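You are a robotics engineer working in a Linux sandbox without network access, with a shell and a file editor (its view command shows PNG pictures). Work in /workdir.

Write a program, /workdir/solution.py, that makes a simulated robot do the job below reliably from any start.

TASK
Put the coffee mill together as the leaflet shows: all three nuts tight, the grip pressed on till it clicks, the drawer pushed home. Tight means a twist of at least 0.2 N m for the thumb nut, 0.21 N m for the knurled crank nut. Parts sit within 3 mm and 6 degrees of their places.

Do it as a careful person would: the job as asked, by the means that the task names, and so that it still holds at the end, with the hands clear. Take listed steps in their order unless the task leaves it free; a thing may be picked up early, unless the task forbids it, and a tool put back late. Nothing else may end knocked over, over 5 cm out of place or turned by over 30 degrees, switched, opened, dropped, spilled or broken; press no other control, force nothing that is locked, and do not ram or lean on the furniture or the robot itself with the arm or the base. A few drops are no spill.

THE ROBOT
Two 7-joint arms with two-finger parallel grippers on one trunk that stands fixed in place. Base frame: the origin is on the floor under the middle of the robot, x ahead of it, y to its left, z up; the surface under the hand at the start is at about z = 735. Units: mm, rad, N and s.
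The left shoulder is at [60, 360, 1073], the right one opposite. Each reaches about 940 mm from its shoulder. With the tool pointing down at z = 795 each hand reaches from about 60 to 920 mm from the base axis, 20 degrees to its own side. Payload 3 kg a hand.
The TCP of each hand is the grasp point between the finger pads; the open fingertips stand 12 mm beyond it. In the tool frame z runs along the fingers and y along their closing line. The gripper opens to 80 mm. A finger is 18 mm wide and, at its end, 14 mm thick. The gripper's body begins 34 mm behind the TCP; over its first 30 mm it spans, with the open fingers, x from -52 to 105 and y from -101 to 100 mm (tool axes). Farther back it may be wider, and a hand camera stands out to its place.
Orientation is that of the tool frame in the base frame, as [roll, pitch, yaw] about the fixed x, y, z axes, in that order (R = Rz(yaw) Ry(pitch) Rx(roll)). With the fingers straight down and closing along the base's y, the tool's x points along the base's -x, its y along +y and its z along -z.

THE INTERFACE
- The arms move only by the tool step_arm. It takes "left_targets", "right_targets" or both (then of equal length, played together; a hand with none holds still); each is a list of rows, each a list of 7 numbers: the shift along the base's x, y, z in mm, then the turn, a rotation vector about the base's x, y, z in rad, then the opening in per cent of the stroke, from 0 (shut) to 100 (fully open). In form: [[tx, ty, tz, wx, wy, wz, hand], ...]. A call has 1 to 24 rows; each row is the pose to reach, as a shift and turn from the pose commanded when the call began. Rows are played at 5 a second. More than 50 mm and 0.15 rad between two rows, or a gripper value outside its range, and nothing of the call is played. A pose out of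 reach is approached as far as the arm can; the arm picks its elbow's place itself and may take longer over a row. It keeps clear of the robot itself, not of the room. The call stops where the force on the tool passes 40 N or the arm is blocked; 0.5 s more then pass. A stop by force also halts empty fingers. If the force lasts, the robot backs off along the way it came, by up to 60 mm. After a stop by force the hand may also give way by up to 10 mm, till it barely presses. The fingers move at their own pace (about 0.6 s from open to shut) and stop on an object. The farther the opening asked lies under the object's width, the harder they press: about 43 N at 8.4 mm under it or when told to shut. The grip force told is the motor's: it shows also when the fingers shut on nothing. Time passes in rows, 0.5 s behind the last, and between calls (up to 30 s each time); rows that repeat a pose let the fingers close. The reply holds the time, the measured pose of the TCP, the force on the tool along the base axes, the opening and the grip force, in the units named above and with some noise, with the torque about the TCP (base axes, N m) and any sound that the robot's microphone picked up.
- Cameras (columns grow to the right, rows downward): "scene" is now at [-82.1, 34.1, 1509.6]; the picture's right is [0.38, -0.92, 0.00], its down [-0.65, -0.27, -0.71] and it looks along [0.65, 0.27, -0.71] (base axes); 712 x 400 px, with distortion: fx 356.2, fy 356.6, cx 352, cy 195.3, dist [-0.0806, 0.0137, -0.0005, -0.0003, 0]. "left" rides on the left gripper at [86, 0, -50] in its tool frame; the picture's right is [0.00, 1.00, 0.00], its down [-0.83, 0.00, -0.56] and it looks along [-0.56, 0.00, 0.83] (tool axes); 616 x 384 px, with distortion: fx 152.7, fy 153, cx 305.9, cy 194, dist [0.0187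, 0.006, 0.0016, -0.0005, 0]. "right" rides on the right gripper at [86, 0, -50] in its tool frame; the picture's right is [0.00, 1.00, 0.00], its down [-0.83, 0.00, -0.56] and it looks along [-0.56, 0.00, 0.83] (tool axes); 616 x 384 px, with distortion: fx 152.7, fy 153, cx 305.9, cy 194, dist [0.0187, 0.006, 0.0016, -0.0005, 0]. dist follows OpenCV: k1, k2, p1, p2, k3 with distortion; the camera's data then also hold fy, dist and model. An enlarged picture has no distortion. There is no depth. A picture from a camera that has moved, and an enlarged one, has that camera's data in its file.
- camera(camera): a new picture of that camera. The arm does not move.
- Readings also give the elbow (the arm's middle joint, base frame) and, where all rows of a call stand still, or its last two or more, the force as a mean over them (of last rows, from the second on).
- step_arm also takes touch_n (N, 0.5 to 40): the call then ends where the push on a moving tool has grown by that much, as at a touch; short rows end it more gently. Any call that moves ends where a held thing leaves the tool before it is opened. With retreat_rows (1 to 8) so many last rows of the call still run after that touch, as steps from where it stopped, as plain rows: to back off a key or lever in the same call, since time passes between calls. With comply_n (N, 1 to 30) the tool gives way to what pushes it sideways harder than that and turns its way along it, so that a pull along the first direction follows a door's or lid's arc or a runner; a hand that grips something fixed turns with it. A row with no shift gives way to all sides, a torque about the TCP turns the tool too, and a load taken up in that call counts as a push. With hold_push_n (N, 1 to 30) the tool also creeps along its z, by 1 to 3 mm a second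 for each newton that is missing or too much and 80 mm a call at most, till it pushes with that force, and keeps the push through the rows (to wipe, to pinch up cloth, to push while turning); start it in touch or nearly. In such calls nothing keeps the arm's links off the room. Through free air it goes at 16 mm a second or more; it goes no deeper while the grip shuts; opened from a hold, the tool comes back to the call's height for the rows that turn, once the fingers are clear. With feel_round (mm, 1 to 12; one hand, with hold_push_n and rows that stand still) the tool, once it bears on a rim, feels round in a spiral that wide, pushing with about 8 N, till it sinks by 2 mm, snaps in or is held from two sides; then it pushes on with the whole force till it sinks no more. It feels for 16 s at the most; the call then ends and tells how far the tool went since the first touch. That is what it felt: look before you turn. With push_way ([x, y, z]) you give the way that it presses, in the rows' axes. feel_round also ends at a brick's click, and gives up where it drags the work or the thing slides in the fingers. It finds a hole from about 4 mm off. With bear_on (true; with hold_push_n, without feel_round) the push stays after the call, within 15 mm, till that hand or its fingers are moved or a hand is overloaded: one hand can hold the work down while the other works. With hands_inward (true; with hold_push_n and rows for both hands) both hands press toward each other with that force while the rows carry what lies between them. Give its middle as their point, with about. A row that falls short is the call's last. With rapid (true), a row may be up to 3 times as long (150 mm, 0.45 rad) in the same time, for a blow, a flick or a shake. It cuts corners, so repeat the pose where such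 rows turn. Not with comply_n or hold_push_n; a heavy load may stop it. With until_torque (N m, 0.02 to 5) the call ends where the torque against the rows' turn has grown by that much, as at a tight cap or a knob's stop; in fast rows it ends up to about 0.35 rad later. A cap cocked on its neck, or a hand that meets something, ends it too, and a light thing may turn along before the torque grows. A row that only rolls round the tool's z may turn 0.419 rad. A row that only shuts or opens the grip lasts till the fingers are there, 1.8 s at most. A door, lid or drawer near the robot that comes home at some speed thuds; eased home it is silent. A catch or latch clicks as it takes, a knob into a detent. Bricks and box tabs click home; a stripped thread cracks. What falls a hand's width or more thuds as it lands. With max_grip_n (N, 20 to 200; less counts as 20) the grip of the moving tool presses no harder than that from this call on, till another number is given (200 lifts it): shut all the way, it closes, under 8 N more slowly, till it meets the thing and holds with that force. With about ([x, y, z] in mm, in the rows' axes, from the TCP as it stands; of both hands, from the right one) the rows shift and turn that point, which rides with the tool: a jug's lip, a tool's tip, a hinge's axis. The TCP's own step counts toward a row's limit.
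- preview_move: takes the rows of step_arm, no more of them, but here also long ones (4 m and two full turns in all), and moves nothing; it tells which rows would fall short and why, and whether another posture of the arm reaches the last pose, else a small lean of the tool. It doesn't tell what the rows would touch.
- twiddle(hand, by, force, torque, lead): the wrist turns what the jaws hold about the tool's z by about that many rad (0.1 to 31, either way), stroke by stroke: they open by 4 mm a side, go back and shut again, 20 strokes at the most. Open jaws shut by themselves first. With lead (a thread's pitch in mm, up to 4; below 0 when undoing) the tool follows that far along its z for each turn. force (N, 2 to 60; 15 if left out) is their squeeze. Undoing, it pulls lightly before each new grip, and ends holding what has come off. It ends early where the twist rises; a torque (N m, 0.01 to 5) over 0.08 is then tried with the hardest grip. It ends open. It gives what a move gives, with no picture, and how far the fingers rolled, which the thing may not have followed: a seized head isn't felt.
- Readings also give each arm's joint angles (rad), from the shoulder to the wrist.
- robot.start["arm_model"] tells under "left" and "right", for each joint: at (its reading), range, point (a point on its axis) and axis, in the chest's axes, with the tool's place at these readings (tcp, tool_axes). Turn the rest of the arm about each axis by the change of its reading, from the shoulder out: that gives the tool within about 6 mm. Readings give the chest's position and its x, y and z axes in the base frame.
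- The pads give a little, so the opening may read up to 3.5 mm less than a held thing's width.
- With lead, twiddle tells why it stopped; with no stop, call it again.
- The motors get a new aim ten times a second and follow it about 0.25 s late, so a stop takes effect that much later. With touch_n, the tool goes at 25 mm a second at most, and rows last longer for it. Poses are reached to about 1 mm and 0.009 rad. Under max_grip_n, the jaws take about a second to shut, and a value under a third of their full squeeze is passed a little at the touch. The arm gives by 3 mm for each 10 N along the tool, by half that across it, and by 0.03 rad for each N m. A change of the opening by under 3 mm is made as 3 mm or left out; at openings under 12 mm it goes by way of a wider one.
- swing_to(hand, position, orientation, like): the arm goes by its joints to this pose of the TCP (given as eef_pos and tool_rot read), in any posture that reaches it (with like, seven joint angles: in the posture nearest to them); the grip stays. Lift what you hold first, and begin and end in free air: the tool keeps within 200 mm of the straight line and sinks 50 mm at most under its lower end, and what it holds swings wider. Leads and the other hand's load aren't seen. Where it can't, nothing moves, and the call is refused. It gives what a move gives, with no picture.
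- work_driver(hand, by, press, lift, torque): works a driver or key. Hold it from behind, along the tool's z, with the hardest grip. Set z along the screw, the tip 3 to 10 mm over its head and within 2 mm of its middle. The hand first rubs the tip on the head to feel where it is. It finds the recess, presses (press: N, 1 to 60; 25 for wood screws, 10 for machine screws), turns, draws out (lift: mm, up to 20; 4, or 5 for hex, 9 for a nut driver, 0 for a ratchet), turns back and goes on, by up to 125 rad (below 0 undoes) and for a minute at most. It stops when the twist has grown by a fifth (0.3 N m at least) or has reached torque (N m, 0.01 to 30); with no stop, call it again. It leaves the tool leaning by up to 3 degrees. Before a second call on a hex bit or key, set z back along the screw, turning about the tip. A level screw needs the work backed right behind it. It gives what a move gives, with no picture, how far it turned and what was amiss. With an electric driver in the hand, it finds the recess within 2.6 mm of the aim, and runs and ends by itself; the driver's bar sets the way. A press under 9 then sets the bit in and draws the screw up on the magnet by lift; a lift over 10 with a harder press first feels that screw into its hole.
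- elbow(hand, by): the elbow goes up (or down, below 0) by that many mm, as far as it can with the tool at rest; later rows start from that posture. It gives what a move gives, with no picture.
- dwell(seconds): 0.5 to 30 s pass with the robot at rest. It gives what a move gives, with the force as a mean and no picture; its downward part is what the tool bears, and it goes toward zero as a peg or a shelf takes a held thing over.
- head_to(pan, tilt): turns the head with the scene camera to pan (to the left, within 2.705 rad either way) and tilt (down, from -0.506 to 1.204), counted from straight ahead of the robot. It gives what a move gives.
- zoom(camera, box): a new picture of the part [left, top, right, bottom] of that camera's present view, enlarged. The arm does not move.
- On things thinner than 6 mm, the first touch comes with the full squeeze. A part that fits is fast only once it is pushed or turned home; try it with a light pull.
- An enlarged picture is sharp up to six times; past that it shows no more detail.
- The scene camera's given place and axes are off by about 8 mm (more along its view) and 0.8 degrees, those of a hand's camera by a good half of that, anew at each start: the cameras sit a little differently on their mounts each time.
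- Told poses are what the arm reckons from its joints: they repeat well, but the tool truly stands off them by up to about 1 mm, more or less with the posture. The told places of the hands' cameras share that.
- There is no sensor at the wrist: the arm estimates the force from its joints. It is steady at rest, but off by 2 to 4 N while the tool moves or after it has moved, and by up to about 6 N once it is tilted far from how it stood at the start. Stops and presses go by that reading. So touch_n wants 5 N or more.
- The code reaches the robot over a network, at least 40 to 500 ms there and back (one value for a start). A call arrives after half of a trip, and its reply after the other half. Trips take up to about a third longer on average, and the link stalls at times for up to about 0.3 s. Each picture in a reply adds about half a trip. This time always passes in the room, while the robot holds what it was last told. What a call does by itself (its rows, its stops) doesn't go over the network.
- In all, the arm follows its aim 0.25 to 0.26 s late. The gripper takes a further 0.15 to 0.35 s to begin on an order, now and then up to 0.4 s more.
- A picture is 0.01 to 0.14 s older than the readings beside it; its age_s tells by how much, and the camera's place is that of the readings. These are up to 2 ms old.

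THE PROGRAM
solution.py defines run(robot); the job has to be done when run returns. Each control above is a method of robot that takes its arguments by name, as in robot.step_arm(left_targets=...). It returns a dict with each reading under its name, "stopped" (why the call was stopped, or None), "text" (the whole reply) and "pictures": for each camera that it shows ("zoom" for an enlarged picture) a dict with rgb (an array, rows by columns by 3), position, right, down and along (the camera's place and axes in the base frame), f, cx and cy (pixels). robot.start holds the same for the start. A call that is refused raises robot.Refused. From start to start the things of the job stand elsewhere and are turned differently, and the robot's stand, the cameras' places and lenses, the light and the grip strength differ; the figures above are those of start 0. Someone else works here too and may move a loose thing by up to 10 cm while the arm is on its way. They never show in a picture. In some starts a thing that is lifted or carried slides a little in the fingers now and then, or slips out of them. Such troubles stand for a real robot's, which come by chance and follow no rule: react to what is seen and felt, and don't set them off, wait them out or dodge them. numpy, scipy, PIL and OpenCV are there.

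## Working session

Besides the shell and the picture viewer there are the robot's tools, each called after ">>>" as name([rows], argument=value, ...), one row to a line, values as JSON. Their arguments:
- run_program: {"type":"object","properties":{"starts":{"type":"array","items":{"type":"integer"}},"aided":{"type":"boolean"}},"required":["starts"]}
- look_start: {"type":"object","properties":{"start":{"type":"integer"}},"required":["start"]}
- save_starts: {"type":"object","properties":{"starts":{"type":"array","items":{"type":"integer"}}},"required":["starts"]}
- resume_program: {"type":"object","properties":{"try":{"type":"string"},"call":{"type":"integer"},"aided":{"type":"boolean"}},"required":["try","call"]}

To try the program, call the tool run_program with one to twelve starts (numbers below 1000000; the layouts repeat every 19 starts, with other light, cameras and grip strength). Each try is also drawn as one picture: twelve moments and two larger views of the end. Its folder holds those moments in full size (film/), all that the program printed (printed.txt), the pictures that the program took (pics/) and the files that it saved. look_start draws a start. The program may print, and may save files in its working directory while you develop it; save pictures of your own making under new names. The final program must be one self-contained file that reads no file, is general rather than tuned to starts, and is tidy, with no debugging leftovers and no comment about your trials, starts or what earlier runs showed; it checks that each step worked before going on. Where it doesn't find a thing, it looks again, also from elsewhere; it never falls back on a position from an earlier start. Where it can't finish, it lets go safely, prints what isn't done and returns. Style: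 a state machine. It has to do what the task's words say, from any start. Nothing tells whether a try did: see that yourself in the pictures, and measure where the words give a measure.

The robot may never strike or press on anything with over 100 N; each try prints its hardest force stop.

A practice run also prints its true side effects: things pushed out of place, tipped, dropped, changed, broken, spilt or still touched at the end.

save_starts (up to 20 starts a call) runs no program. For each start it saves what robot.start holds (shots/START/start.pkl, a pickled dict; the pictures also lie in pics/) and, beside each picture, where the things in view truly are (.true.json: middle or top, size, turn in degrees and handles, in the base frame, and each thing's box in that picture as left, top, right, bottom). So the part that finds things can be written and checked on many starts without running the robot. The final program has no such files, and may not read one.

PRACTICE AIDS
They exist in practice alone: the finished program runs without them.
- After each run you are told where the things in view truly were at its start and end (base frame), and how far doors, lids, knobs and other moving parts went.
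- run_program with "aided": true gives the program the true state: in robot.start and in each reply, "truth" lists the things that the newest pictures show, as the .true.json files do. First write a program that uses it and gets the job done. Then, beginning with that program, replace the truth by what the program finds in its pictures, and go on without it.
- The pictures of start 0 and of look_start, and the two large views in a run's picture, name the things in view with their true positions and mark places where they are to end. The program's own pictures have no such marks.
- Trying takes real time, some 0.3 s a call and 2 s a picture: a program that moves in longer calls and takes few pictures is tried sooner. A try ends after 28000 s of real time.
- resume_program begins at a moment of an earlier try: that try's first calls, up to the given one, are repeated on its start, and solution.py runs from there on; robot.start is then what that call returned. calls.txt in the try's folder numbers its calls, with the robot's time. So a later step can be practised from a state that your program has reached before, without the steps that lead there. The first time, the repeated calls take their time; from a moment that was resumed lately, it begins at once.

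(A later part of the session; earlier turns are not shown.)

```bash
cd /workdir && for s in 16 13; do echo "=== $s"; grep -v -E "^\s*(fit|TOUCH|down)" runs/031_start$s/log.txt | cut -c1-220 | tail -90; done
```

```text
=== 16
   [311] stroke 0.25 None [-0.09, 0.18, 0.12] [ 3.7 -1.2  0.2] 29.0 [0.01 0.36 0.6 ] yaw 34.38 tilt [-0.11  0.09]
   ST  nut ([651.0, 450.0, 917.0], -112.0, 2) rel 1.0 case [([653.0, 453.0, 808.0], -89.0, 0)] crank [([636.0, 414.0, 899.0], -113.0, 9)]
   [316] stroke 0.25 None [-0.19, 0.11, 0.12] [0.  0.7 1.6] 29.1 [-0.05  0.28  0.6 ] yaw 34.43 tilt [ 0.18 -0.08]
   ST  nut ([651.0, 451.0, 917.0], -180.0, 1) rel 294.0 case [([653.0, 453.0, 808.0], -89.0, 0)] crank [([635.0, 414.0, 899.0], -114.0, 9)]
   [321] stroke 0.25 None [-0.11, 0.28, 0.11] [ 6.4 -0.3  0.7] 29.1 [-0.13  0.34  0.7 ] yaw 34.09 tilt [0.07 0.21]
   ST  nut ([651.0, 450.0, 917.0], 113.0, 2) rel 226.0 case [([653.0, 453.0, 808.0], -89.0, 0)] crank [([636.0, 413.0, 899.0], -113.0, 9)]
   [326] stroke 0.25 None [0.0, 0.04, 0.09] [0.3 2.1 5.9] 28.8 [-0.09  0.56 -1.8 ] yaw 34.78 tilt [0.3  0.21]
   ST  nut ([651.0, 451.0, 917.0], 44.0, 2) rel 158.0 case [([653.0, 453.0, 808.0], -89.0, 0)] crank [([635.0, 414.0, 899.0], -114.0, 9)]
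   [331] stroke 0.25 None [0.02, 0.02, 0.24] [ 1.5 -0.4 -2.6] 28.7 [-0.33  0.23  2.1 ] yaw 34.32 tilt [0.18 0.09]
   ST  nut ([651.0, 451.0, 917.0], -24.0, 1) rel 90.0 case [([653.0, 453.0, 808.0], -89.0, 0)] crank [([635.0, 414.0, 899.0], -114.0, 9)]
   [336] stroke 0.25 None [-0.09, 0.26, 0.16] [ 4.5 -0.2  3.2] 28.3 [ 0.02  0.36 -1.9 ] yaw 34.61 tilt [0.01 0.27]
   ST  nut ([651.0, 450.0, 916.0], -92.0, 2) rel 21.0 case [([653.0, 453.0, 808.0], -89.0, 0)] crank [([636.0, 413.0, 899.0], -113.0, 9)]
   [341] stroke 0.25 None [-0.09, 0.48, 0.05] [ 4.4  1.1 -3.4] 28.1 [0.03 0.22 1.9 ] yaw 34.61 tilt [ 0.18 -0.08]
   ST  nut ([651.0, 451.0, 916.0], -161.0, 1) rel 311.0 case [([653.0, 453.0, 808.0], -89.0, 0)] crank [([637.0, 414.0, 900.0], -112.0, 9)]
   [347] fit x [653.06 453.06 734.39] yaw -88.41 tilt [0.1  0.15] share 0.81 | moved [ 0.06 -0.01  0.13] yaw 0.11 tilt [ 0.01 -0.  ]
   [348] fit knurled [652.65 452.93 907.32] yaw -148.32 tilt [ 0.13 -0.18] share 0.74 | moved [-0.08 -0.36  0.53] yaw 0.00 tilt [ 0.22 -0.35]
   [348] inspect knurled 0.74 [-0.21 -0.3   4.53] yaw -22.73 tilt [ 0.22 -0.35]
   [353] stroke 0.25 None [-0.14, 0.14, 0.05] [1.8 1.6 1.4] 28.1 [-0.08  0.06  0.4 ] yaw 34.38 tilt [ 0.12 -0.14]
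   ST  nut ([651.0, 450.0, 916.0], 131.0, 2) rel 243.0 case [([653.0, 453.0, 808.0], -89.0, 0)] crank [([636.0, 413.0, 899.0], -112.0, 9)]
   [358] stroke 0.25 None [-0.23, 0.0, 0.13] [ 1.2 -0.7  0.3] 28.4 [-0.39  0.15  1.  ] yaw 34.38 tilt [ 0.   -0.02]
   ST  nut ([652.0, 450.0, 916.0], 62.0, 2) rel 175.0 case [([653.0, 453.0, 808.0], -89.0, 0)] crank [([637.0, 413.0, 899.0], -113.0, 9)]
   [363] stroke 0.25 None [-0.18, 0.07, 0.09] [0.7 1.  2.9] 28.8 [-0.51  0.49 -0.2 ] yaw 34.61 tilt [0.12 0.04]
   ST  nut ([652.0, 450.0, 916.0], -7.0, 1) rel 106.0 case [([653.0, 453.0, 808.0], -89.0, 0)] crank [([637.0, 413.0, 899.0], -113.0, 9)]
   [368] stroke 0.25 None [-0.14, 0.16, 0.04] [0.7 0.9 2.9] 28.8 [0.27 0.55 0.  ] yaw 34.21 tilt [-0.11 -0.14]
   ST  nut ([652.0, 450.0, 915.0], -75.0, 1) rel 38.0 case [([653.0, 453.0, 808.0], -89.0, 0)] crank [([637.0, 414.0, 899.0], -113.0, 9)]
   [373] stroke 0.25 None [-0.1, 0.31, 0.17] [0.8 0.6 1. ] 29.1 [-0.07  0.42  0.6 ] yaw 34.21 tilt [ 0.12 -0.25]
   ST  nut ([652.0, 451.0, 915.0], -143.0, 1) rel 331.0 case [([653.0, 453.0, 808.0], -89.0, 0)] crank [([636.0, 414.0, 899.0], -114.0, 9)]
   [378] stroke 0.25 None [0.04, -0.02, 0.08] [-1.1 -2.4  0.8] 29.1 [-0.13  0.34  0.5 ] yaw 34.72 tilt [-0.11 -0.25]
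   ST  nut ([652.0, 451.0, 915.0], 148.0, 1) rel 263.0 case [([653.0, 453.0, 808.0], -89.0, 0)] crank [([636.0, 414.0, 899.0], -114.0, 9)]
   [383] stroke 0.25 None [-0.23, 0.31, 0.21] [ 0.9 -2.4  2.4] 28.8 [-0.41  0.29  0.1 ] yaw 34.32 tilt [ 0.12 -0.14]
   ST  nut ([652.0, 450.0, 915.0], 80.0, 2) rel 194.0 case [([653.0, 453.0, 808.0], -89.0, 0)] crank [([636.0, 414.0, 900.0], -114.0, 8)]
   [388] stroke 0.25 None [-0.05, 0.14, 0.13] [-0.4 -1.5  2.9] 28.6 [-0.5  -0.01 -0.1 ] yaw 34.49 tilt [0.12 0.15]
   ST  nut ([652.0, 450.0, 915.0], 12.0, 2) rel 126.0 case [([653.0, 453.0, 808.0], -89.0, 0)] crank [([636.0, 414.0, 900.0], -114.0, 7)]
   ! 393 step_arm ['stopped in row 3 (left hand): the torque grew by the amount asked; the commanded pose is now the measured one']
   [393] stroke 0.25 stopped in row 3 (left hand): the torque grew by the amount  [-0.15, 0.08, 0.1] [ 0.2  0.1 -0.5] 28.1 [ 0.  -0.  -0.3] yaw -13.41 tilt [-0.   -0.24]
   ST  nut ([652.0, 451.0, 915.0], -7.0, 1) rel 107.0 case [([653.0, 453.0, 808.0], -89.0, 0)] crank [([636.0, 414.0, 901.0], -115.0, 7)]
   [398] stroke 0.5 None [-0.14, 0.16, 0.06] [0.2 2.2 3.7] 28.8 [ 0.1 -0.2 -0.1] yaw 34.49 tilt [-0.11  0.15]
   ST  nut ([652.0, 451.0, 914.0], -77.0, 1) rel 39.0 case [([653.0, 453.0, 808.0], -89.0, 0)] crank [([636.0, 414.0, 901.0], -114.0, 6)]
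   [403] stroke 0.5 None [-0.17, 0.17, 0.08] [2.1 0.9 3.5] 29.0 [-0.18  0.26 -0.2 ] yaw 34.26 tilt [0.23 0.09]
   ST  nut ([653.0, 451.0, 914.0], -146.0, 1) rel 330.0 case [([653.0, 453.0, 808.0], -89.0, 0)] crank [([636.0, 414.0, 901.0], -115.0, 5)]
   [408] stroke 0.5 None [-0.08, 0.14, 0.16] [ 1.9 -0.2  1. ] 29.1 [-0.38  1.01 -0.9 ] yaw 34.32 tilt [0.52 0.09]
   ST  nut ([652.0, 451.0, 914.0], 145.0, 1) rel 261.0 case [([653.0, 453.0, 808.0], -89.0, 0)] crank [([636.0, 414.0, 902.0], -114.0, 5)]
   [413] stroke 0.5 None [0.15, 0.04, 0.08] [ 0.2 -3.   1.5] 29.0 [ 0.06 -0.42  0.8 ] yaw 33.92 tilt [-0.11 -0.02]
   ST  nut ([652.0, 451.0, 914.0], 77.0, 2) rel 192.0 case [([653.0, 453.0, 808.0], -89.0, 0)] crank [([636.0, 414.0, 902.0], -114.0, 4)]
   [418] stroke 0.5 None [-0.1, 0.28, 0.21] [ 0.4 -2.4  0.3] 28.8 [-0.51  0.49 -0.  ] yaw 34.32 tilt [ 0.4  -0.14]
   ST  nut ([652.0, 451.0, 914.0], 9.0, 2) rel 124.0 case [([653.0, 453.0, 808.0], -89.0, 0)] crank [([636.0, 415.0, 903.0], -115.0, 3)]
   [423] stroke 0.5 None [-0.13, 0.06, 0.16] [ 1.4 -2.4  3. ] 28.1 [-0.57  0.41  0.4 ] yaw 34.26 tilt [-0.11  0.09]
   ST  nut ([652.0, 451.0, 914.0], -54.0, 2) rel 60.0 case [([653.0, 453.0, 808.0], -89.0, 0)] crank [([636.0, 415.0, 903.0], -114.0, 3)]
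   [429] fit x [653.55 453.26 734.44] yaw -88.35 tilt [0.11 0.16] share 0.82 | moved [-0.19  0.5   0.05] yaw 0.06 tilt [0.01 0.01]
   [430] fit knurled [653.17 452.8  904.83] yaw -148.31 tilt [ 0.03 -0.24] share 0.71 | moved [ 0.05 -0.06 -0.01] yaw 0.00 tilt [ 0.12 -0.42]
   [430] inspect knurled 0.71 [ 0.02 -0.08  1.99] yaw -22.79 tilt [ 0.12 -0.42]
>>> on_check knurled t 964.5 w 41.2
   [433] fit x [653.5  453.16 734.48] yaw -88.35 tilt [0.12 0.17] share 0.82 | moved [ 0.1  -0.05  0.04] yaw -0.00 tilt [0.01 0.  ]
   [434] fit knurled [652.77 452.8  904.86] yaw -148.31 tilt [0.31 0.15] share 0.71 | moved [ 0.27 -0.33 -0.01] yaw 0.01 tilt [ 0.39 -0.04]
   [434] inspect knurled 0.71 [ 0.27 -0.33  1.99] yaw -0.27 tilt [ 0.39 -0.04]
   TRUE [([651.0, 451.0, 914.0], -54.0, 2)] case [([653.0, 453.0, 808.0], -89.0, 0)] crank [([635.0, 415.0, 903.0], -114.0, 3)]
>>> on_align knurled t 964.5 w 41.2
   ! 435 step_arm ['right hand out of reach, approached as far as the arm can: row 3 (row 3: the arm would meet the other arm; short by 33.0 mm and 0.0 rad)']
align: the right arm did not arrive (it fell short)
>>> on_recover knurled t 970.1 w 41.2
>>> PLAN grip 0.0 left True [ 0.  0. 26.] yaw -75.00 tilt [0. 0.]
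>>> on_fetch grip t 972.5 w 51.1
   [442] fit grip [583.02 -28.95 734.35] yaw -13.94 tilt [ 0.03 -0.  ] share 0.90 | moved [ 0.01  0.05 -0.15] yaw 0.06 tilt [ 0.03 -0.  ]
   [444] fit grip [582.99 -28.74 734.5 ] yaw -13.93 tilt [ 0.03 -0.  ] share 0.93 | moved [-0.08  0.19  0.15] yaw 0.01 tilt [-0.  0.]
   [444] fit grip [583.   -28.79 734.47] yaw -13.93 tilt [ 0.03 -0.01] share 0.91 | moved [ 0.02 -0.04 -0.02] yaw -0.00 tilt [ 0.   -0.01]
   [447] fit grip [582.87 -29.08 734.56] yaw -13.93 tilt [0.04 0.01] share 0.66 | moved [-0.06 -0.32  0.08] yaw -0.01 tilt [0.01 0.03]
   [449] fit grip [582.91 -29.15 764.51] yaw -14.05 tilt [0.04 0.01] share 0.79 | moved [0.03 0.04 0.06] yaw 0.00 tilt [ 0.01 -0.01]
   [449] fit grip [582.9  -28.8  764.91] yaw -14.05 tilt [-0.38 -0.18] share 0.91 | moved [-0.06  0.38  0.45] yaw 0.00 tilt [-0.42 -0.19]
>>> on_fit grip t 993.7 w 29.5
   [452] fit grip [656.6  371.52 923.74] yaw 32.36 tilt [-0.19 -0.01] share 0.89 | moved [-0.    0.02  0.04] yaw -0.00 tilt [0. 0.]
   [452] fit grip [656.54 371.57 923.84] yaw 32.36 tilt [-0.37 -0.05] share 0.90 | moved [-0.03  0.09  0.13] yaw 0.00 tilt [-0.18 -0.04]
   [453] fit x [653.54 453.17 734.47] yaw -88.44 tilt [0.13 0.16] share 0.72 | moved [-0.01  0.04 -0.01] yaw -0.08 tilt [ 0.01 -0.  ]
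   [454] fit crank [652.77 453.21 891.01] yaw -92.70 tilt [0.11 0.16] share 0.14 | moved [0.   0.07 0.04] yaw 0.62 tilt [-0.   -0.01]
   [454] fit crank [652.66 453.24 890.93] yaw -94.92 tilt [0.11 0.19] share 0.13 | moved [-0.02 -0.05 -0.04] yaw -0.45 tilt [0.01 0.01]
>>> on_recover grip t 1000.9 w 29.5
>>> on_fit grip t 1004.8 w 29.5
   [458] fit grip [656.47 370.38 924.34] yaw 32.36 tilt [-0.22  0.1 ] share 0.91 | moved [-0.01  0.02  0.04] yaw 0.00 tilt [0. 0.]
   [458] fit grip [656.4  370.43 924.44] yaw 32.37 tilt [-0.39  0.06] share 0.91 | moved [-0.04  0.1   0.13] yaw 0.00 tilt [-0.17 -0.04]
   [459] fit x [653.56 452.8  734.49] yaw -88.43 tilt [0.13 0.16] share 0.73 | moved [0.37 0.01 0.02] yaw 0.00 tilt [ 0. -0.]
   [460] fit crank [652.76 452.85 891.02] yaw -93.43 tilt [0.11 0.17] share 0.10 | moved [-0.    0.04  0.03] yaw -0.12 tilt [-0.01 -0.  ]
   [460] fit crank [652.7  451.82 890.99] yaw -94.74 tilt [0.11 0.17] share 0.13 | moved [ 0.03 -0.02 -0.  ] yaw -0.28 tilt [ 0. -0.]
>>> on_recover grip t 1007.3 w 29.5
>>> on_fit grip t 1011.2 w 29.5
   [464] fit grip [656.23 370.31 923.74] yaw 32.36 tilt [-0.11  0.13] share 0.89 | moved [-0.01  0.02  0.04] yaw 0.00 tilt [0. 0.]
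   [464] fit grip [656.15 370.37 923.85] yaw 32.37 tilt [-0.27  0.09] share 0.89 | moved [-0.04  0.11  0.14] yaw 0.00 tilt [-0.16 -0.04]
   [465] fit x [653.45 453.01 734.42] yaw -88.43 tilt [0.14 0.16] share 0.73 | moved [-0.21 -0.1  -0.07] yaw -0.00 tilt [ 0.01 -0.  ]
   [466] fit crank [652.57 452.08 890.9 ] yaw -94.78 tilt [0.11 0.18] share 0.12 | moved [-0.02 -0.02 -0.02] yaw -0.32 tilt [-0.01  0.01]
   [466] fit crank [652.6  453.08 890.92] yaw -92.49 tilt [0.12 0.16] share 0.16 | moved [-0.01  0.01  0.  ] yaw 0.82 tilt [-0.   -0.01]
>>> on_finish grip t 1013.7 w 29.5
Not done: grip, drawer
=== 13
   ST  nut ([602.0, 482.0, 917.0], 124.0, 1) rel 235.0 case [([603.0, 483.0, 808.0], -88.0, 0)] crank [([588.0, 445.0, 900.0], -112.0, 9)]
   [389] stroke 0.25 None [0.2, 0.15, -0.04] [ 1.2 -1.5  2.3] 28.3 [-0.17  0.11  0.  ] yaw 34.49 tilt [-0.04 -0.12]
   ST  nut ([603.0, 482.0, 916.0], 57.0, 1) rel 168.0 case [([603.0, 483.0, 808.0], -88.0, 0)] crank [([588.0, 445.0, 900.0], -112.0, 9)]
   [394] stroke 0.25 None [0.19, -0.03, -0.11] [ 0.5 -1.6 -0.2] 28.3 [-0.28 -0.06  0.3 ] yaw 34.21 tilt [0.08 0.17]
   ST  nut ([603.0, 482.0, 916.0], -12.0, 1) rel 100.0 case [([603.0, 483.0, 808.0], -88.0, 0)] crank [([589.0, 445.0, 900.0], -112.0, 9)]
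   [400] fit x [602.54 484.   733.77] yaw -88.57 tilt [-0.13  0.16] share 0.70 | moved [-0.08  0.28 -0.09] yaw 0.00 tilt [0. 0.]
   [401] fit knurled [603.09 483.53 906.95] yaw 1.10 tilt [0.15 0.25] share 0.76 | moved [0.15 0.   0.77] yaw -0.01 tilt [-0.01  0.12]
   [401] inspect knurled 0.76 [-0.09  0.13  4.77] yaw 124.17 tilt [-0.01  0.12]
   [406] stroke 0.25 None [0.24, 0.11, 0.11] [ 1.7 -1.7 -0.7] 28.6 [0.16 0.25 0.1 ] yaw 34.32 tilt [ 0.13 -0.19]
   ST  nut ([603.0, 482.0, 916.0], -79.0, 1) rel 33.0 case [([603.0, 483.0, 808.0], -88.0, 0)] crank [([589.0, 445.0, 900.0], -112.0, 9)]
   [411] stroke 0.25 None [0.14, -0.04, -0.11] [ 0.  -1.7 -1. ] 28.8 [-0.31  0.44  0.7 ] yaw 34.61 tilt [0.18 0.21]
   ST  nut ([602.0, 482.0, 916.0], -148.0, 1) rel 324.0 case [([603.0, 483.0, 808.0], -88.0, 0)] crank [([588.0, 445.0, 900.0], -112.0, 9)]
   [416] stroke 0.25 None [0.06, 0.17, 0.07] [ 1.4 -1.2  2.9] 29.1 [-0.09  0.42 -0.5 ] yaw 34.61 tilt [-0.11  0.04]
   ST  nut ([603.0, 482.0, 916.0], 144.0, 1) rel 256.0 case [([603.0, 483.0, 808.0], -88.0, 0)] crank [([589.0, 445.0, 900.0], -112.0, 9)]
   [421] stroke 0.25 None [0.2, 0.13, -0.01] [ 1.4 -1.6  2. ] 29.1 [-0.2   0.61 -0.1 ] yaw 34.61 tilt [ 0.18 -0.08]
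   ST  nut ([602.0, 482.0, 915.0], 76.0, 1) rel 187.0 case [([603.0, 483.0, 808.0], -88.0, 0)] crank [([588.0, 445.0, 900.0], -112.0, 9)]
   [426] stroke 0.25 None [0.28, 0.08, 0.04] [ 1.9 -2.5 -0.3] 29.1 [-0.48  0.55  0.3 ] yaw 34.61 tilt [0.07 0.21]
   ST  nut ([603.0, 482.0, 915.0], 7.0, 1) rel 119.0 case [([603.0, 483.0, 808.0], -88.0, 0)] crank [([588.0, 445.0, 900.0], -112.0, 8)]
   [431] stroke 0.25 None [0.23, 0.19, -0.01] [ 2.1 -3.  -0.6] 29.1 [-0.39 -0.23 -0.1 ] yaw 34.32 tilt [-0.23 -0.08]
   ST  nut ([602.0, 482.0, 915.0], -62.0, 1) rel 49.0 case [([603.0, 483.0, 808.0], -88.0, 0)] crank [([588.0, 445.0, 900.0], -112.0, 8)]
   [436] stroke 0.25 None [0.17, 0.27, -0.01] [ 1.6 -3.  -0.5] 28.8 [-0.4   0.49  0.4 ] yaw 34.21 tilt [ 0.07 -0.02]
   ST  nut ([602.0, 482.0, 915.0], -130.0, 1) rel 342.0 case [([603.0, 483.0, 808.0], -88.0, 0)] crank [([588.0, 445.0, 900.0], -111.0, 8)]
   [441] stroke 0.25 None [0.19, 0.05, 0.05] [-0.4 -3.3 -0.8] 28.6 [0.21 0.7  0.2 ] yaw 34.32 tilt [ 0.07 -0.08]
   ST  nut ([602.0, 482.0, 915.0], 162.0, 1) rel 275.0 case [([603.0, 483.0, 808.0], -88.0, 0)] crank [([588.0, 445.0, 901.0], -111.0, 7)]
   [446] stroke 0.25 None [0.09, 0.1, 0.16] [ 1.8 -2.   2.5] 28.3 [-0.06  0.28  0.3 ] yaw 34.32 tilt [ 0.18 -0.19]
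   ST  nut ([603.0, 482.0, 914.0], 94.0, 1) rel 206.0 case [([603.0, 483.0, 808.0], -88.0, 0)] crank [([588.0, 445.0, 901.0], -112.0, 6)]
   [451] stroke 0.25 None [0.27, 0.14, 0.02] [-0.2 -5.1 -0.7] 28.3 [-0.29  0.66  0.3 ] yaw 34.84 tilt [ 0.3  -0.08]
   ST  nut ([603.0, 482.0, 914.0], 24.0, 1) rel 136.0 case [([603.0, 484.0, 808.0], -88.0, 0)] crank [([589.0, 445.0, 901.0], -112.0, 5)]
   [456] stroke 0.25 None [0.21, -0.02, 0.11] [-2.1 -4.6  2.1] 28.3 [-0.06  0.64 -0.3 ] yaw 34.43 tilt [0.18 0.09]
   ST  nut ([603.0, 482.0, 914.0], -44.0, 1) rel 68.0 case [([603.0, 484.0, 808.0], -88.0, 0)] crank [([589.0, 445.0, 902.0], -112.0, 5)]
   [461] stroke 0.25 None [0.41, 0.18, 0.03] [ 0.7 -4.1  0.6] 28.8 [-0.01  0.72 -0.1 ] yaw 34.32 tilt [ 0.07 -0.25]
   ST  nut ([602.0, 482.0, 914.0], -113.0, 1) rel 359.0 case [([603.0, 484.0, 808.0], -88.0, 0)] crank [([588.0, 445.0, 902.0], -112.0, 4)]
   [466] stroke 0.25 None [0.5, 0.14, 0.15] [ 2.  -2.   1.9] 29.1 [-0.64  0.3  -0.  ] yaw 34.09 tilt [ 0.19 -0.19]
   ST  nut ([602.0, 482.0, 914.0], 179.0, 1) rel 291.0 case [([603.0, 484.0, 808.0], -88.0, 0)] crank [([588.0, 445.0, 903.0], -112.0, 4)]
   [471] stroke 0.25 None [0.1, 0.14, 0.17] [ 0.6 -5.1 -0.5] 29.1 [-0.7   0.57  0.8 ] yaw 34.21 tilt [0.07 0.32]
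   ST  nut ([602.0, 482.0, 914.0], 111.0, 2) rel 222.0 case [([603.0, 484.0, 808.0], -88.0, 0)] crank [([588.0, 445.0, 903.0], -111.0, 3)]
   [476] stroke 0.25 None [0.33, 0.05, 0.14] [-0.6 -5.2  0. ] 29.1 [-0.07  1.36  0.8 ] yaw 34.49 tilt [ 0.07 -0.54]
   ST  nut ([603.0, 482.0, 913.0], 42.0, 1) rel 154.0 case [([603.0, 484.0, 808.0], -88.0, 0)] crank [([589.0, 446.0, 903.0], -112.0, 2)]
   ! 481 step_arm ['stopped in row 3 (left hand): the torque grew by the amount asked; the commanded pose is now the measured one']
   [481] stroke 0.25 stopped in row 3 (left hand): the torque grew by the amount  [0.32, 0.04, 0.08] [ 0.4 -4.2 -1. ] 28.6 [0.61 0.2  0.2 ] yaw -25.21 tilt [ 0.06 -0.06]
   ST  nut ([604.0, 482.0, 913.0], 41.0, 1) rel 152.0 case [([603.0, 484.0, 808.0], -88.0, 0)] crank [([590.0, 446.0, 904.0], -112.0, 2)]
   [486] stroke 0.5 None [0.22, 0.1, 0.1] [ 0.7 -2.5  1.7] 28.8 [-0.11  0.19  0.2 ] yaw 34.32 tilt [ 0.18 -0.02]
   ST  nut ([603.0, 482.0, 913.0], -22.0, 1) rel 89.0 case [([604.0, 484.0, 808.0], -88.0, 0)] crank [([589.0, 446.0, 904.0], -111.0, 1)]
   ! 491 step_arm ['stopped in row 10 (left hand): the torque grew by the amount asked; the commanded pose is now the measured one']
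   [491] stroke 0.5 stopped in row 10 (left hand): the torque grew by the amount [0.19, 0.0, -0.01] [ 0.8 -2.6 -0.3] 28.6 [-0.09  0.78 -0.2 ] yaw 17.42 tilt [-0.17  0.1 ]
   ST  nut ([603.0, 483.0, 913.0], -27.0, 1) rel 91.0 case [([604.0, 484.0, 808.0], -88.0, 0)] crank [([588.0, 447.0, 904.0], -113.0, 1)]
   ! 496 step_arm ['stopped in row 4 (left hand): the torque grew by the amount asked; the commanded pose is now the measured one']
   [496] stroke 0.5 stopped in row 4 (left hand): the torque grew by the amount  [0.21, 0.02, -0.05] [ 1.2 -1.7 -0.5] 28.3 [0.71 0.73 0.4 ] yaw -13.18 tilt [ 0.09 -0.03]
   ST  nut ([604.0, 482.0, 913.0], -37.0, 1) rel 89.0 case [([604.0, 484.0, 808.0], -88.0, 0)] crank [([587.0, 447.0, 904.0], -115.0, 1)]
   [502] fit x [602.73 484.15 733.68] yaw -88.51 tilt [-0.13  0.16] share 0.71 | moved [-0.15  0.19 -0.09] yaw 0.06 tilt [-0.  0.]
   [503] fit knurled [603.79 483.66 903.66] yaw 1.10 tilt [-0.14  1.14] share 0.65 | moved [ 0.67 -0.03  0.58] yaw 0.00 tilt [-0.3   1.01]
   [503] inspect knurled 0.65 [-0.35  0.57  1.58] yaw 124.11 tilt [-0.3   1.01]
>>> on_check knurled t 930.3 w 41.2
   [505] fit x [602.78 484.12 733.59] yaw -88.47 tilt [-0.13  0.16] share 0.72 | moved [ 0.04  0.05 -0.09] yaw 0.04 tilt [-0.  0.]
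   [506] fit knurled [603.7  483.78 903.65] yaw 1.11 tilt [0.01 1.14] share 0.70 | moved [0.53 0.12 0.66] yaw 0.01 tilt [-0.15  1.01]
   [506] inspect knurled 0.70 [0.53 0.13 1.66] yaw 0.26 tilt [-0.15  1.01]
   TRUE [([603.0, 482.0, 913.0], -36.0, 1)] case [([604.0, 484.0, 808.0], -88.0, 0)] crank [([587.0, 446.0, 904.0], -114.0, 1)]
>>> on_align knurled t 930.3 w 41.2
   ! 507 step_arm ['right hand out of reach, approached as far as the arm can: row 3 (row 3: the arm would meet the other arm; short by 34.0 mm and 0.0 rad)']
align: the right arm did not arrive (it fell short)
>>> on_recover knurled t 934.4 w 41.2
>>> PLAN grip 0.0 left True [ 0.  0. 26.] yaw -75.00 tilt [0. 0.]
>>> on_fetch grip t 936.5 w 51.2
   [514] fit grip [425.26 455.1  734.35] yaw 43.01 tilt [-0.02 -0.01] share 0.84 | moved [ 0.26 -0.1  -0.15] yaw 0.01 tilt [-0.02 -0.01]
   [516] fit grip [425.65 454.84 734.48] yaw 42.95 tilt [-0.01 -0.02] share 0.87 | moved [ 0.11 -0.46  0.13] yaw -0.06 tilt [ 0.01 -0.01]
   [516] fit grip [425.42 454.96 734.69] yaw 42.95 tilt [-0.02 -0.02] share 0.79 | moved [-0.09  0.25  0.21] yaw 0.00 tilt [-0.02  0.  ]
   [519] fit grip [425.86 455.35 734.66] yaw 42.95 tilt [-0.06  0.02] share 0.81 | moved [ 0.58 -0.02 -0.03] yaw 0.00 tilt [-0.04  0.04]
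   [521] fit grip [425.56 455.26 764.88] yaw 42.95 tilt [-0.03  0.33] share 0.86 | moved [ 0.01 -0.01  0.02] yaw 0.00 tilt [-0.01  0.01]
   [521] fit grip [425.58 455.23 764.88] yaw 42.95 tilt [-0.25  0.35] share 0.87 | moved [ 0.01 -0.05  0.02] yaw -0.00 tilt [-0.23  0.03]
>>> on_fit grip t 954.0 w 29.7
   [524] fit grip [603.18 401.58 922.05] yaw 30.34 tilt [0.27 0.29] share 0.80 | moved [ 0.01 -0.03 -0.01] yaw 0.00 tilt [-0.01  0.01]
   [524] fit grip [603.28 401.48 921.95] yaw 30.34 tilt [0.12 0.34] share 0.83 | moved [ 0.04 -0.18 -0.11] yaw -0.00 tilt [-0.17  0.05]
   [525] fit x [602.28 484.36 733.68] yaw -88.43 tilt [-0.14  0.17] share 0.62 | moved [-0.25 -0.49  0.08] yaw 0.04 tilt [-0.01  0.01]
   [525] fit x [602.24 484.35 733.74] yaw -88.42 tilt [-0.15  0.18] share 0.62 | moved [ 0.01 -0.05  0.06] yaw 0.02 tilt [-0.01  0.01]
   [525] fit x [602.28 484.36 733.68] yaw -88.43 tilt [-0.14  0.17] share 0.62 | moved [-0.25 -0.49  0.08] yaw 0.04 tilt [-0.01  0.01]
   [525] fit x [602.07 484.38 733.63] yaw -88.17 tilt [-0.13  0.17] share 0.62 | moved [-0.21  0.81  0.04] yaw -1.99 tilt [-0.  0.]
   [526] fit crank [602.98 483.44 890.14] yaw -95.89 tilt [-0.15  0.16] share 0.13 | moved [-0.01  0.03  0.01] yaw 0.09 tilt [0.   0.01]
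   [526] fit crank [602.93 483.45 890.12] yaw -100.00 tilt [-0.16  0.15] share 0.09 | moved [-0.01 -0.02 -0.01] yaw -0.58 tilt [0.   0.01]
>>> on_recover grip t 957.6 w 29.7
>>> on_fit grip t 962.8 w 29.7
   [530] fit grip [603.64 402.96 923.75] yaw 30.86 tilt [0.18 0.21] share 0.79 | moved [ 0.01 -0.04 -0.01] yaw 0.00 tilt [-0.01  0.  ]
   [530] fit grip [603.77 402.83 923.61] yaw 30.86 tilt [0.05 0.26] share 0.79 | moved [ 0.05 -0.21 -0.15] yaw -0.00 tilt [-0.14  0.06]
   [531] fit x [602.61 484.29 733.73] yaw -88.50 tilt [-0.14  0.18] share 0.60 | moved [0.11 0.53 0.1 ] yaw -0.34 tilt [-0.01  0.01]
   [531] fit x [602.58 484.27 733.83] yaw -88.47 tilt [-0.15  0.18] share 0.62 | moved [ 0.02 -0.02  0.1 ] yaw 0.04 tilt [-0.01  0.01]
   [531] fit x [602.64 484.29 733.74] yaw -88.46 tilt [-0.14  0.18] share 0.62 | moved [ 0.06 -0.93  0.1 ] yaw -0.30 tilt [-0.01  0.01]
   [531] fit x [602.6  484.29 733.72] yaw -88.57 tilt [-0.14  0.17] share 0.58 | moved [0.08 0.53 0.09] yaw 1.89 tilt [-0.01  0.01]
   [532] fit crank [603.56 484.33 890.24] yaw -95.17 tilt [-0.16  0.16] share 0.14 | moved [-0.    0.02  0.01] yaw -0.04 tilt [-0.  0.]
   [532] fit crank [603.52 483.33 890.22] yaw -100.36 tilt [-0.17  0.16] share 0.09 | moved [-0.   -0.02 -0.02] yaw -0.64 tilt [0.01 0.01]
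>>> on_finish grip t 964.7 w 29.7
Not done: grip, drawer
```

```bash
cd /workdir && for s in 17 1; do echo "=== $s"; grep -E "stroke|ST |>>>|^[a-z]+:|  ! " runs/031_start$s/log.txt | grep -v TOUCH | sed -e 's/case \[.*\] crank/crank/' -e 's/stopped in row//' | cut -c1-150 | tail -42; done; echo === 11;  grep -v -E "^\s*(TOUCH|down)" runs/031_start11/log.txt | cut -c1-200 | tail -32
```

```text
=== 17
   ST  nut ([665.0, -118.0, 914.0], 9.0, 1) rel 216.0 crank [([629.0, -102.0, 902.0], 156.0, 5)]
   [400] stroke 0.25 None [0.06, 0.03, 0.18] [1.7 3.3 3. ] 29.0 [-0.39 -0.97 -0.1 ] yaw 34.84 tilt [ 0.18 -0.26]
   ST  nut ([665.0, -118.0, 914.0], -59.0, 1) rel 149.0 crank [([628.0, -102.0, 902.0], 156.0, 4)]
   [405] stroke 0.25 None [0.03, 0.01, 0.09] [1.  2.2 2.2] 29.0 [-0.56 -0.07  0.4 ] yaw 34.61 tilt [ 0.18 -0.38]
   ST  nut ([663.0, -118.0, 914.0], -128.0, 1) rel 82.0 crank [([627.0, -102.0, 902.0], 155.0, 4)]
   [410] stroke 0.25 None [0.27, -0.08, 0.18] [ 0.3 -0.6  0.5] 29.0 [-0.12 -0.16  0.1 ] yaw 34.61 tilt [ 0.06 -0.2 ]
   ST  nut ([663.0, -119.0, 914.0], 164.0, 1) rel 15.0 crank [([627.0, -102.0, 902.0], 155.0, 4)]
   [415] stroke 0.25 None [0.06, 0.21, 0.03] [ 1.  -0.3  0.7] 28.7 [-0.2 -0.1  0.7] yaw 34.20 tilt [ 0.06 -0.26]
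   ST  nut ([663.0, -118.0, 914.0], 97.0, 1) rel 308.0 crank [([627.0, -102.0, 903.0], 155.0, 3)]
   [427] stroke 0.25 None [0.05, 0.04, 0.18] [ 0.4 -1.2  1.5] 28.3 [-0.33 -0.25  0.3 ] yaw 34.61 tilt [ 0.15 -0.07]
   ST  nut ([663.0, -117.0, 913.0], 29.0, 1) rel 240.0 crank [([627.0, -102.0, 903.0], 157.0, 2)]
   [432] stroke 0.25 None [-0.05, 0.15, 0.13] [ 1.2 -0.4  0.6] 28.0 [ 0.04 -0.28  0.5 ] yaw 34.61 tilt [ 0.15 -0.07]
   ST  nut ([663.0, -118.0, 913.0], -40.0, 1) rel 172.0 crank [([627.0, -102.0, 904.0], 157.0, 2)]
   ! 437 step_arm [' 4 (right hand): the torque grew by the amount asked; the commanded pose is now the measured one']
   [437] stroke 0.25  4 (right hand): the torque grew by the amount [-0.05, 0.23, 0.12] [2.7 0.4 1.4] 28.0 [ 0.56  0.7  -0.21] yaw 5.90 tilt [ 0.16 -0
   ST  nut ([663.0, -118.0, 913.0], -80.0, 1) rel 131.0 crank [([627.0, -103.0, 904.0], 158.0, 1)]
   [442] stroke 0.5 None [0.08, 0.05, 0.44] [-1.8 -4.7  1. ] 28.0 [0.16 0.52 0.3 ] yaw 34.09 tilt [-0.04 -0.24]
   ST  nut ([664.0, -118.0, 913.0], -145.0, 1) rel 69.0 crank [([628.0, -102.0, 904.0], 155.0, 1)]
   [447] stroke 0.5 None [-0.02, 0.24, 0.56] [-0.1 -1.7  1.5] 28.0 [-0.06  0.56  0.4 ] yaw 33.40 tilt [-0.04 -0.07]
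   ST  nut ([664.0, -117.0, 913.0], 152.0, 0) rel 5.0 crank [([628.0, -101.0, 904.0], 156.0, 0)]
   ! 452 step_arm [' 9 (right hand): the torque grew by the amount asked; the commanded pose is now the measured one']
   [452] stroke 0.5  9 (right hand): the torque grew by the amount [-0.33, 0.08, 0.17] [1.7 2.1 0.8] 28.0 [-0.14  0.62 -0.  ] yaw 8.31 tilt [0.23 0.2 
   ST  nut ([664.0, -118.0, 913.0], 135.0, 0) rel 349.0 crank [([628.0, -102.0, 904.0], 155.0, 0)]
   ! 457 step_arm [' 5 (right hand): the torque grew by the amount asked; the commanded pose is now the measured one']
   [457] stroke 0.5  5 (right hand): the torque grew by the amount [-0.01, 0.2, 0.12] [0.9 0.1 1.7] 28.0 [0.3  0.53 0.4 ] yaw -10.08 tilt [0.1  0.13]
   ST  nut ([664.0, -117.0, 913.0], 118.0, 1) rel 338.0 crank [([630.0, -97.0, 904.0], 149.0, 1)]
>>> on_check knurled t 859.7 w 40.9
>>> on_align knurled t 859.7 w 40.9
   ! 468 step_arm ['left hand out of reach, approached as far as the arm can: row 5 (row 5: the arm would meet the other arm; short by 23.0 mm and 0.0
align: the left arm did not arrive (it fell short)
>>> on_recover knurled t 863.8 w 40.9
>>> PLAN grip 0.0 right True [ 0.  0. 26.] yaw 180.00 tilt [0. 0.]
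>>> on_fetch grip t 865.9 w 51.1
>>> on_fit grip t 884.1 w 29.7
fit: the crank is not to be seen
>>> on_recover grip t 889.4 w 29.7
>>> on_fit grip t 891.8 w 29.7
fit: the crank is not to be seen
>>> on_recover grip t 893.7 w 29.7
>>> on_fit grip t 896.2 w 29.7
fit: the crank is not to be seen
>>> on_finish grip t 898.1 w 29.7
=== 1
   ST  nut ([787.0, 289.0, 914.0], -137.0, 0) rel 351.0 crank [([765.0, 255.0, 902.0], -124.0, 4)]
   [404] stroke 0.25 None [0.02, -0.3, 0.16] [-3.4 -1.6  0. ] 27.9 [0.03 0.57 0.4 ] yaw 34.43 tilt [-0.11  0.07]
   ST  nut ([788.0, 289.0, 914.0], 154.0, 0) rel 282.0 crank [([765.0, 255.0, 902.0], -124.0, 4)]
   [409] stroke 0.25 None [0.39, -0.22, 0.06] [-0.5 -1.7  1.3] 28.2 [ 0.52  0.47 -0.  ] yaw 34.55 tilt [ 0.07 -0.22]
   ST  nut ([788.0, 289.0, 914.0], 85.0, 0) rel 214.0 crank [([766.0, 255.0, 903.0], -123.0, 3)]
   [414] stroke 0.25 None [0.4, -0.36, 0.2] [-2.5 -0.9  3.2] 28.6 [ 0.5   0.05 -0.8 ] yaw 34.49 tilt [ 0.19 -0.16]
   ST  nut ([788.0, 289.0, 914.0], 16.0, 0) rel 146.0 crank [([766.0, 256.0, 903.0], -124.0, 2)]
   [419] stroke 0.25 None [0.35, -0.32, 0.06] [-2.4 -4.4  3. ] 28.6 [-0.07  0.07 -0.  ] yaw 34.44 tilt [-0.34  0.3 ]
   ST  nut ([788.0, 289.0, 913.0], -53.0, 0) rel 78.0 crank [([766.0, 255.0, 903.0], -123.0, 2)]
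   [424] stroke 0.25 None [0.21, -0.07, 0.02] [-1.3 -2.4  1.7] 28.8 [ 0.06 -0.22 -0.7 ] yaw 34.43 tilt [0.01 0.01]
   ST  nut ([788.0, 289.0, 913.0], -122.0, 0) rel 10.0 crank [([766.0, 255.0, 904.0], -123.0, 1)]
   [429] stroke 0.25 None [0.38, -0.4, 0.1] [-2.2 -1.6  2. ] 28.8 [-0.28  0.15 -0.2 ] yaw 34.43 tilt [0.07 0.01]
   ST  nut ([787.0, 289.0, 913.0], 169.0, 1) rel 301.0 crank [([766.0, 255.0, 904.0], -122.0, 1)]
   [442] stroke 0.25 None [0.15, -0.15, 0.22] [-0.9 -1.2  1.7] 28.8 [ 0.1   0.63 -0.4 ] yaw 34.38 tilt [0.04 0.12]
   ST  nut ([787.0, 289.0, 913.0], 102.0, 0) rel 234.0 crank [([766.0, 255.0, 904.0], -122.0, 0)]
   ! 447 step_arm [' 2 (left hand): the torque grew by the amount asked; the commanded pose is now the measured one']
   [447] stroke 0.25  2 (left hand): the torque grew by the amount  [0.22, -0.19, 0.13] [-2.  -1.6 -0.2] 27.9 [ 0.24  0.48 -0.3 ] yaw -27.50 tilt [-0.
   ST  nut ([788.0, 289.0, 913.0], 105.0, 0) rel 228.0 crank [([772.0, 252.0, 904.0], -113.0, 0)]
   [452] stroke 0.5 None [0.34, -0.32, 0.49] [ 0.6 -3.4  0.7] 27.9 [ 0.04  0.71 -0.1 ] yaw 33.52 tilt [0.03 0.4 ]
   ST  nut ([788.0, 289.0, 913.0], 48.0, 0) rel 182.0 crank [([765.0, 256.0, 904.0], -124.0, 0)]
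   ! 457 step_arm [' 3 (left hand): the torque grew by the amount asked; the commanded pose is now the measured one']
   [457] stroke 0.5  3 (left hand): the torque grew by the amount  [0.26, -0.34, 0.22] [-2.9 -0.8 -0.2] 28.6 [-0.41  0.31  1.4 ] yaw -20.11 tilt [0.01
   ST  nut ([787.0, 289.0, 913.0], 35.0, 0) rel 172.0 crank [([764.0, 257.0, 904.0], -127.0, 0)]
   ! 462 step_arm [' 4 (left hand): the torque grew by the amount asked; the commanded pose is now the measured one']
   [462] stroke 0.5  4 (left hand): the torque grew by the amount  [0.18, -0.16, 0.14] [-2.  -2.   2.4] 27.9 [ 0.3   0.27 -0.5 ] yaw -22.23 tilt [-0.2
   ST  nut ([787.0, 289.0, 913.0], 28.0, 0) rel 164.0 crank [([764.0, 257.0, 904.0], -126.0, 0)]
>>> on_check knurled t 938.0 w 40.9
>>> on_align knurled t 938.0 w 40.9
   ! 473 step_arm ['right hand out of reach, approached as far as the arm can: row 3 (row 3: the arm would meet the other arm; short by 8.0 mm and 0.0
align: the right arm did not arrive (it fell short)
>>> on_recover knurled t 942.5 w 40.9
>>> PLAN grip 0.0 left True [ 0.  0. 26.] yaw 30.00 tilt [0. 0.]
>>> on_fetch grip t 944.8 w 50.8
>>> on_fit grip t 962.9 w 29.7
fit: the crank is not to be seen
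>>> on_recover grip t 967.4 w 29.7
>>> on_fit grip t 970.2 w 29.7
fit: the crank is not to be seen
>>> on_recover grip t 972.3 w 29.7
>>> on_fit grip t 975.1 w 29.7
fit: the crank is not to be seen
>>> on_finish grip t 977.2 w 29.7
=== 11
   [173] fit thumb [583.04 396.89 876.98] yaw -48.54 tilt [-0.08  0.22] share 0.81 | moved [ 0.26  0.42 -0.28] yaw 0.01 tilt [-0.06  0.19]
   [173] inspect thumb1 0.81 [0.36 0.34 5.72] yaw -14.86 tilt [-0.06  0.19]
   ! 175 twiddle ['fingers rolled: 18.5', 'strokes: 7']
   [180] fit x [523.62 400.07 734.56] yaw 176.24 tilt [-0.01 -0.03] share 0.74 | moved [-1.06  0.56 -0.05] yaw -0.08 tilt [0. 0.]
   [181] fit thumb [583.96 396.44 874.36] yaw -48.52 tilt [0.01 0.27] share 0.85 | moved [-0.    0.52  0.14] yaw 0.02 tilt [0.02 0.24]
   [181] inspect thumb1 0.85 [0.13 0.5  3.14] yaw -14.76 tilt [0.02 0.24]
   ! 183 twiddle ['fingers rolled: 19.007', 'strokes: 7']
   [188] fit x [524.21 399.4  734.48] yaw 175.96 tilt [-0.01 -0.04] share 0.76 | moved [-0.63  0.63 -0.08] yaw -0.28 tilt [ 0.01 -0.  ]
   [189] fit thumb [584.45 395.27 871.09] yaw -48.51 tilt [-0.01  0.31] share 0.84 | moved [ 0.11  0.31 -0.05] yaw 0.01 tilt [0.01 0.28]
   [189] inspect thumb1 0.84 [ 0.19  0.27 -0.05] yaw -14.47 tilt [0.01 0.28]
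   ! 191 twiddle ['fingers rolled: 0.367', 'strokes: 2', 'stopped: the twist at the wrist rose to the torque asked for']
   [195] fit x [524.36 399.12 734.39] yaw 176.27 tilt [-0.   -0.04] share 0.77 | moved [-0.17  0.27 -0.09] yaw 0.31 tilt [ 0.01 -0.  ]
   [196] fit thumb [584.66 395.47 871.43] yaw -48.48 tilt [-0.02  0.31] share 0.85 | moved [ 0.03  0.42 -0.62] yaw 0.03 tilt [0.01 0.28]
   [196] inspect thumb1 0.85 [0.14 0.4  0.38] yaw -14.75 tilt [0.01 0.28]
>>> on_check thumb1 t 433.9 w 40.3
   [197] fit x [524.43 398.98 734.31] yaw 176.37 tilt [ 0.01 -0.04] share 0.79 | moved [-0.07  0.14 -0.08] yaw 0.10 tilt [0.01 0.  ]
   [198] fit thumb [584.65 395.44 871.37] yaw -48.46 tilt [-0.07  0.3 ] share 0.84 | moved [-0.02  0.36 -0.6 ] yaw 0.02 tilt [-0.04  0.28]
   [198] inspect thumb1 0.84 [-0.02  0.36  0.4 ] yaw 0.17 tilt [-0.04  0.28]
   TRUE [([585.0, 395.0, 878.0], -57.0, 0), ([456.0, 142.0, 742.0], 102.0, 0)] case [([525.0, 399.0, 808.0], 176.0, 0)] crank [([629.0, 287.0, 748.0], 3.0, 0)]
>>> PLAN thumb2 1.7 left True [ 0.  0. 16.] yaw 180.00 tilt [0. 0.]
>>> on_fetch thumb2 t 433.9 w 40.3
   [201] fit thumb [455.64 141.82 734.77] yaw 102.00 tilt [-0.    0.01] share 0.82 | moved [-0.1   0.39  0.27] yaw -0.00 tilt [-0.    0.01]
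   [203] fit thumb [455.39 142.15 734.85] yaw 101.97 tilt [-0.01 -0.  ] share 0.74 | moved [0.38 0.18 0.07] yaw -0.02 tilt [-0.01 -0.02]
   [203] fit thumb [455.5  141.78 734.57] yaw 101.96 tilt [0.02 0.04] share 0.74 | moved [-0.38 -0.03 -0.28] yaw -0.01 tilt [0.03 0.05]
   [206] fit thumb [456.04 141.8  734.69] yaw 101.96 tilt [0.15 0.11] share 0.80 | moved [-0.1  -0.53  0.12] yaw -0.00 tilt [0.13 0.07]
   ! 207 step_arm ['stopped in row 3 (left hand): the held thing left the tool; the commanded pose is now the measured one']
fetch: the left arm did not arrive (stopped in row 3 (left hand): the held thing left the tool; the commanded pose is now the measured one)
>>> on_recover thumb2 t 449.5 w 0.0
>>> on_search thumb2 t 454.9 w 9.9
   SEARCH thumb2 [{'name': 'thumb nut', 'centre': [454.0, 126.0, 748.0], 'size': [27.0, 26.0, 15.0], 'yaw': 173.0, 'tilt': 90, 'foot_top_z': [731.0, 765.0]}]
>>> on_finish thumb2 t 454.9 w 9.9
Not done: thumb2, crank, knurled, grip, drawer
```

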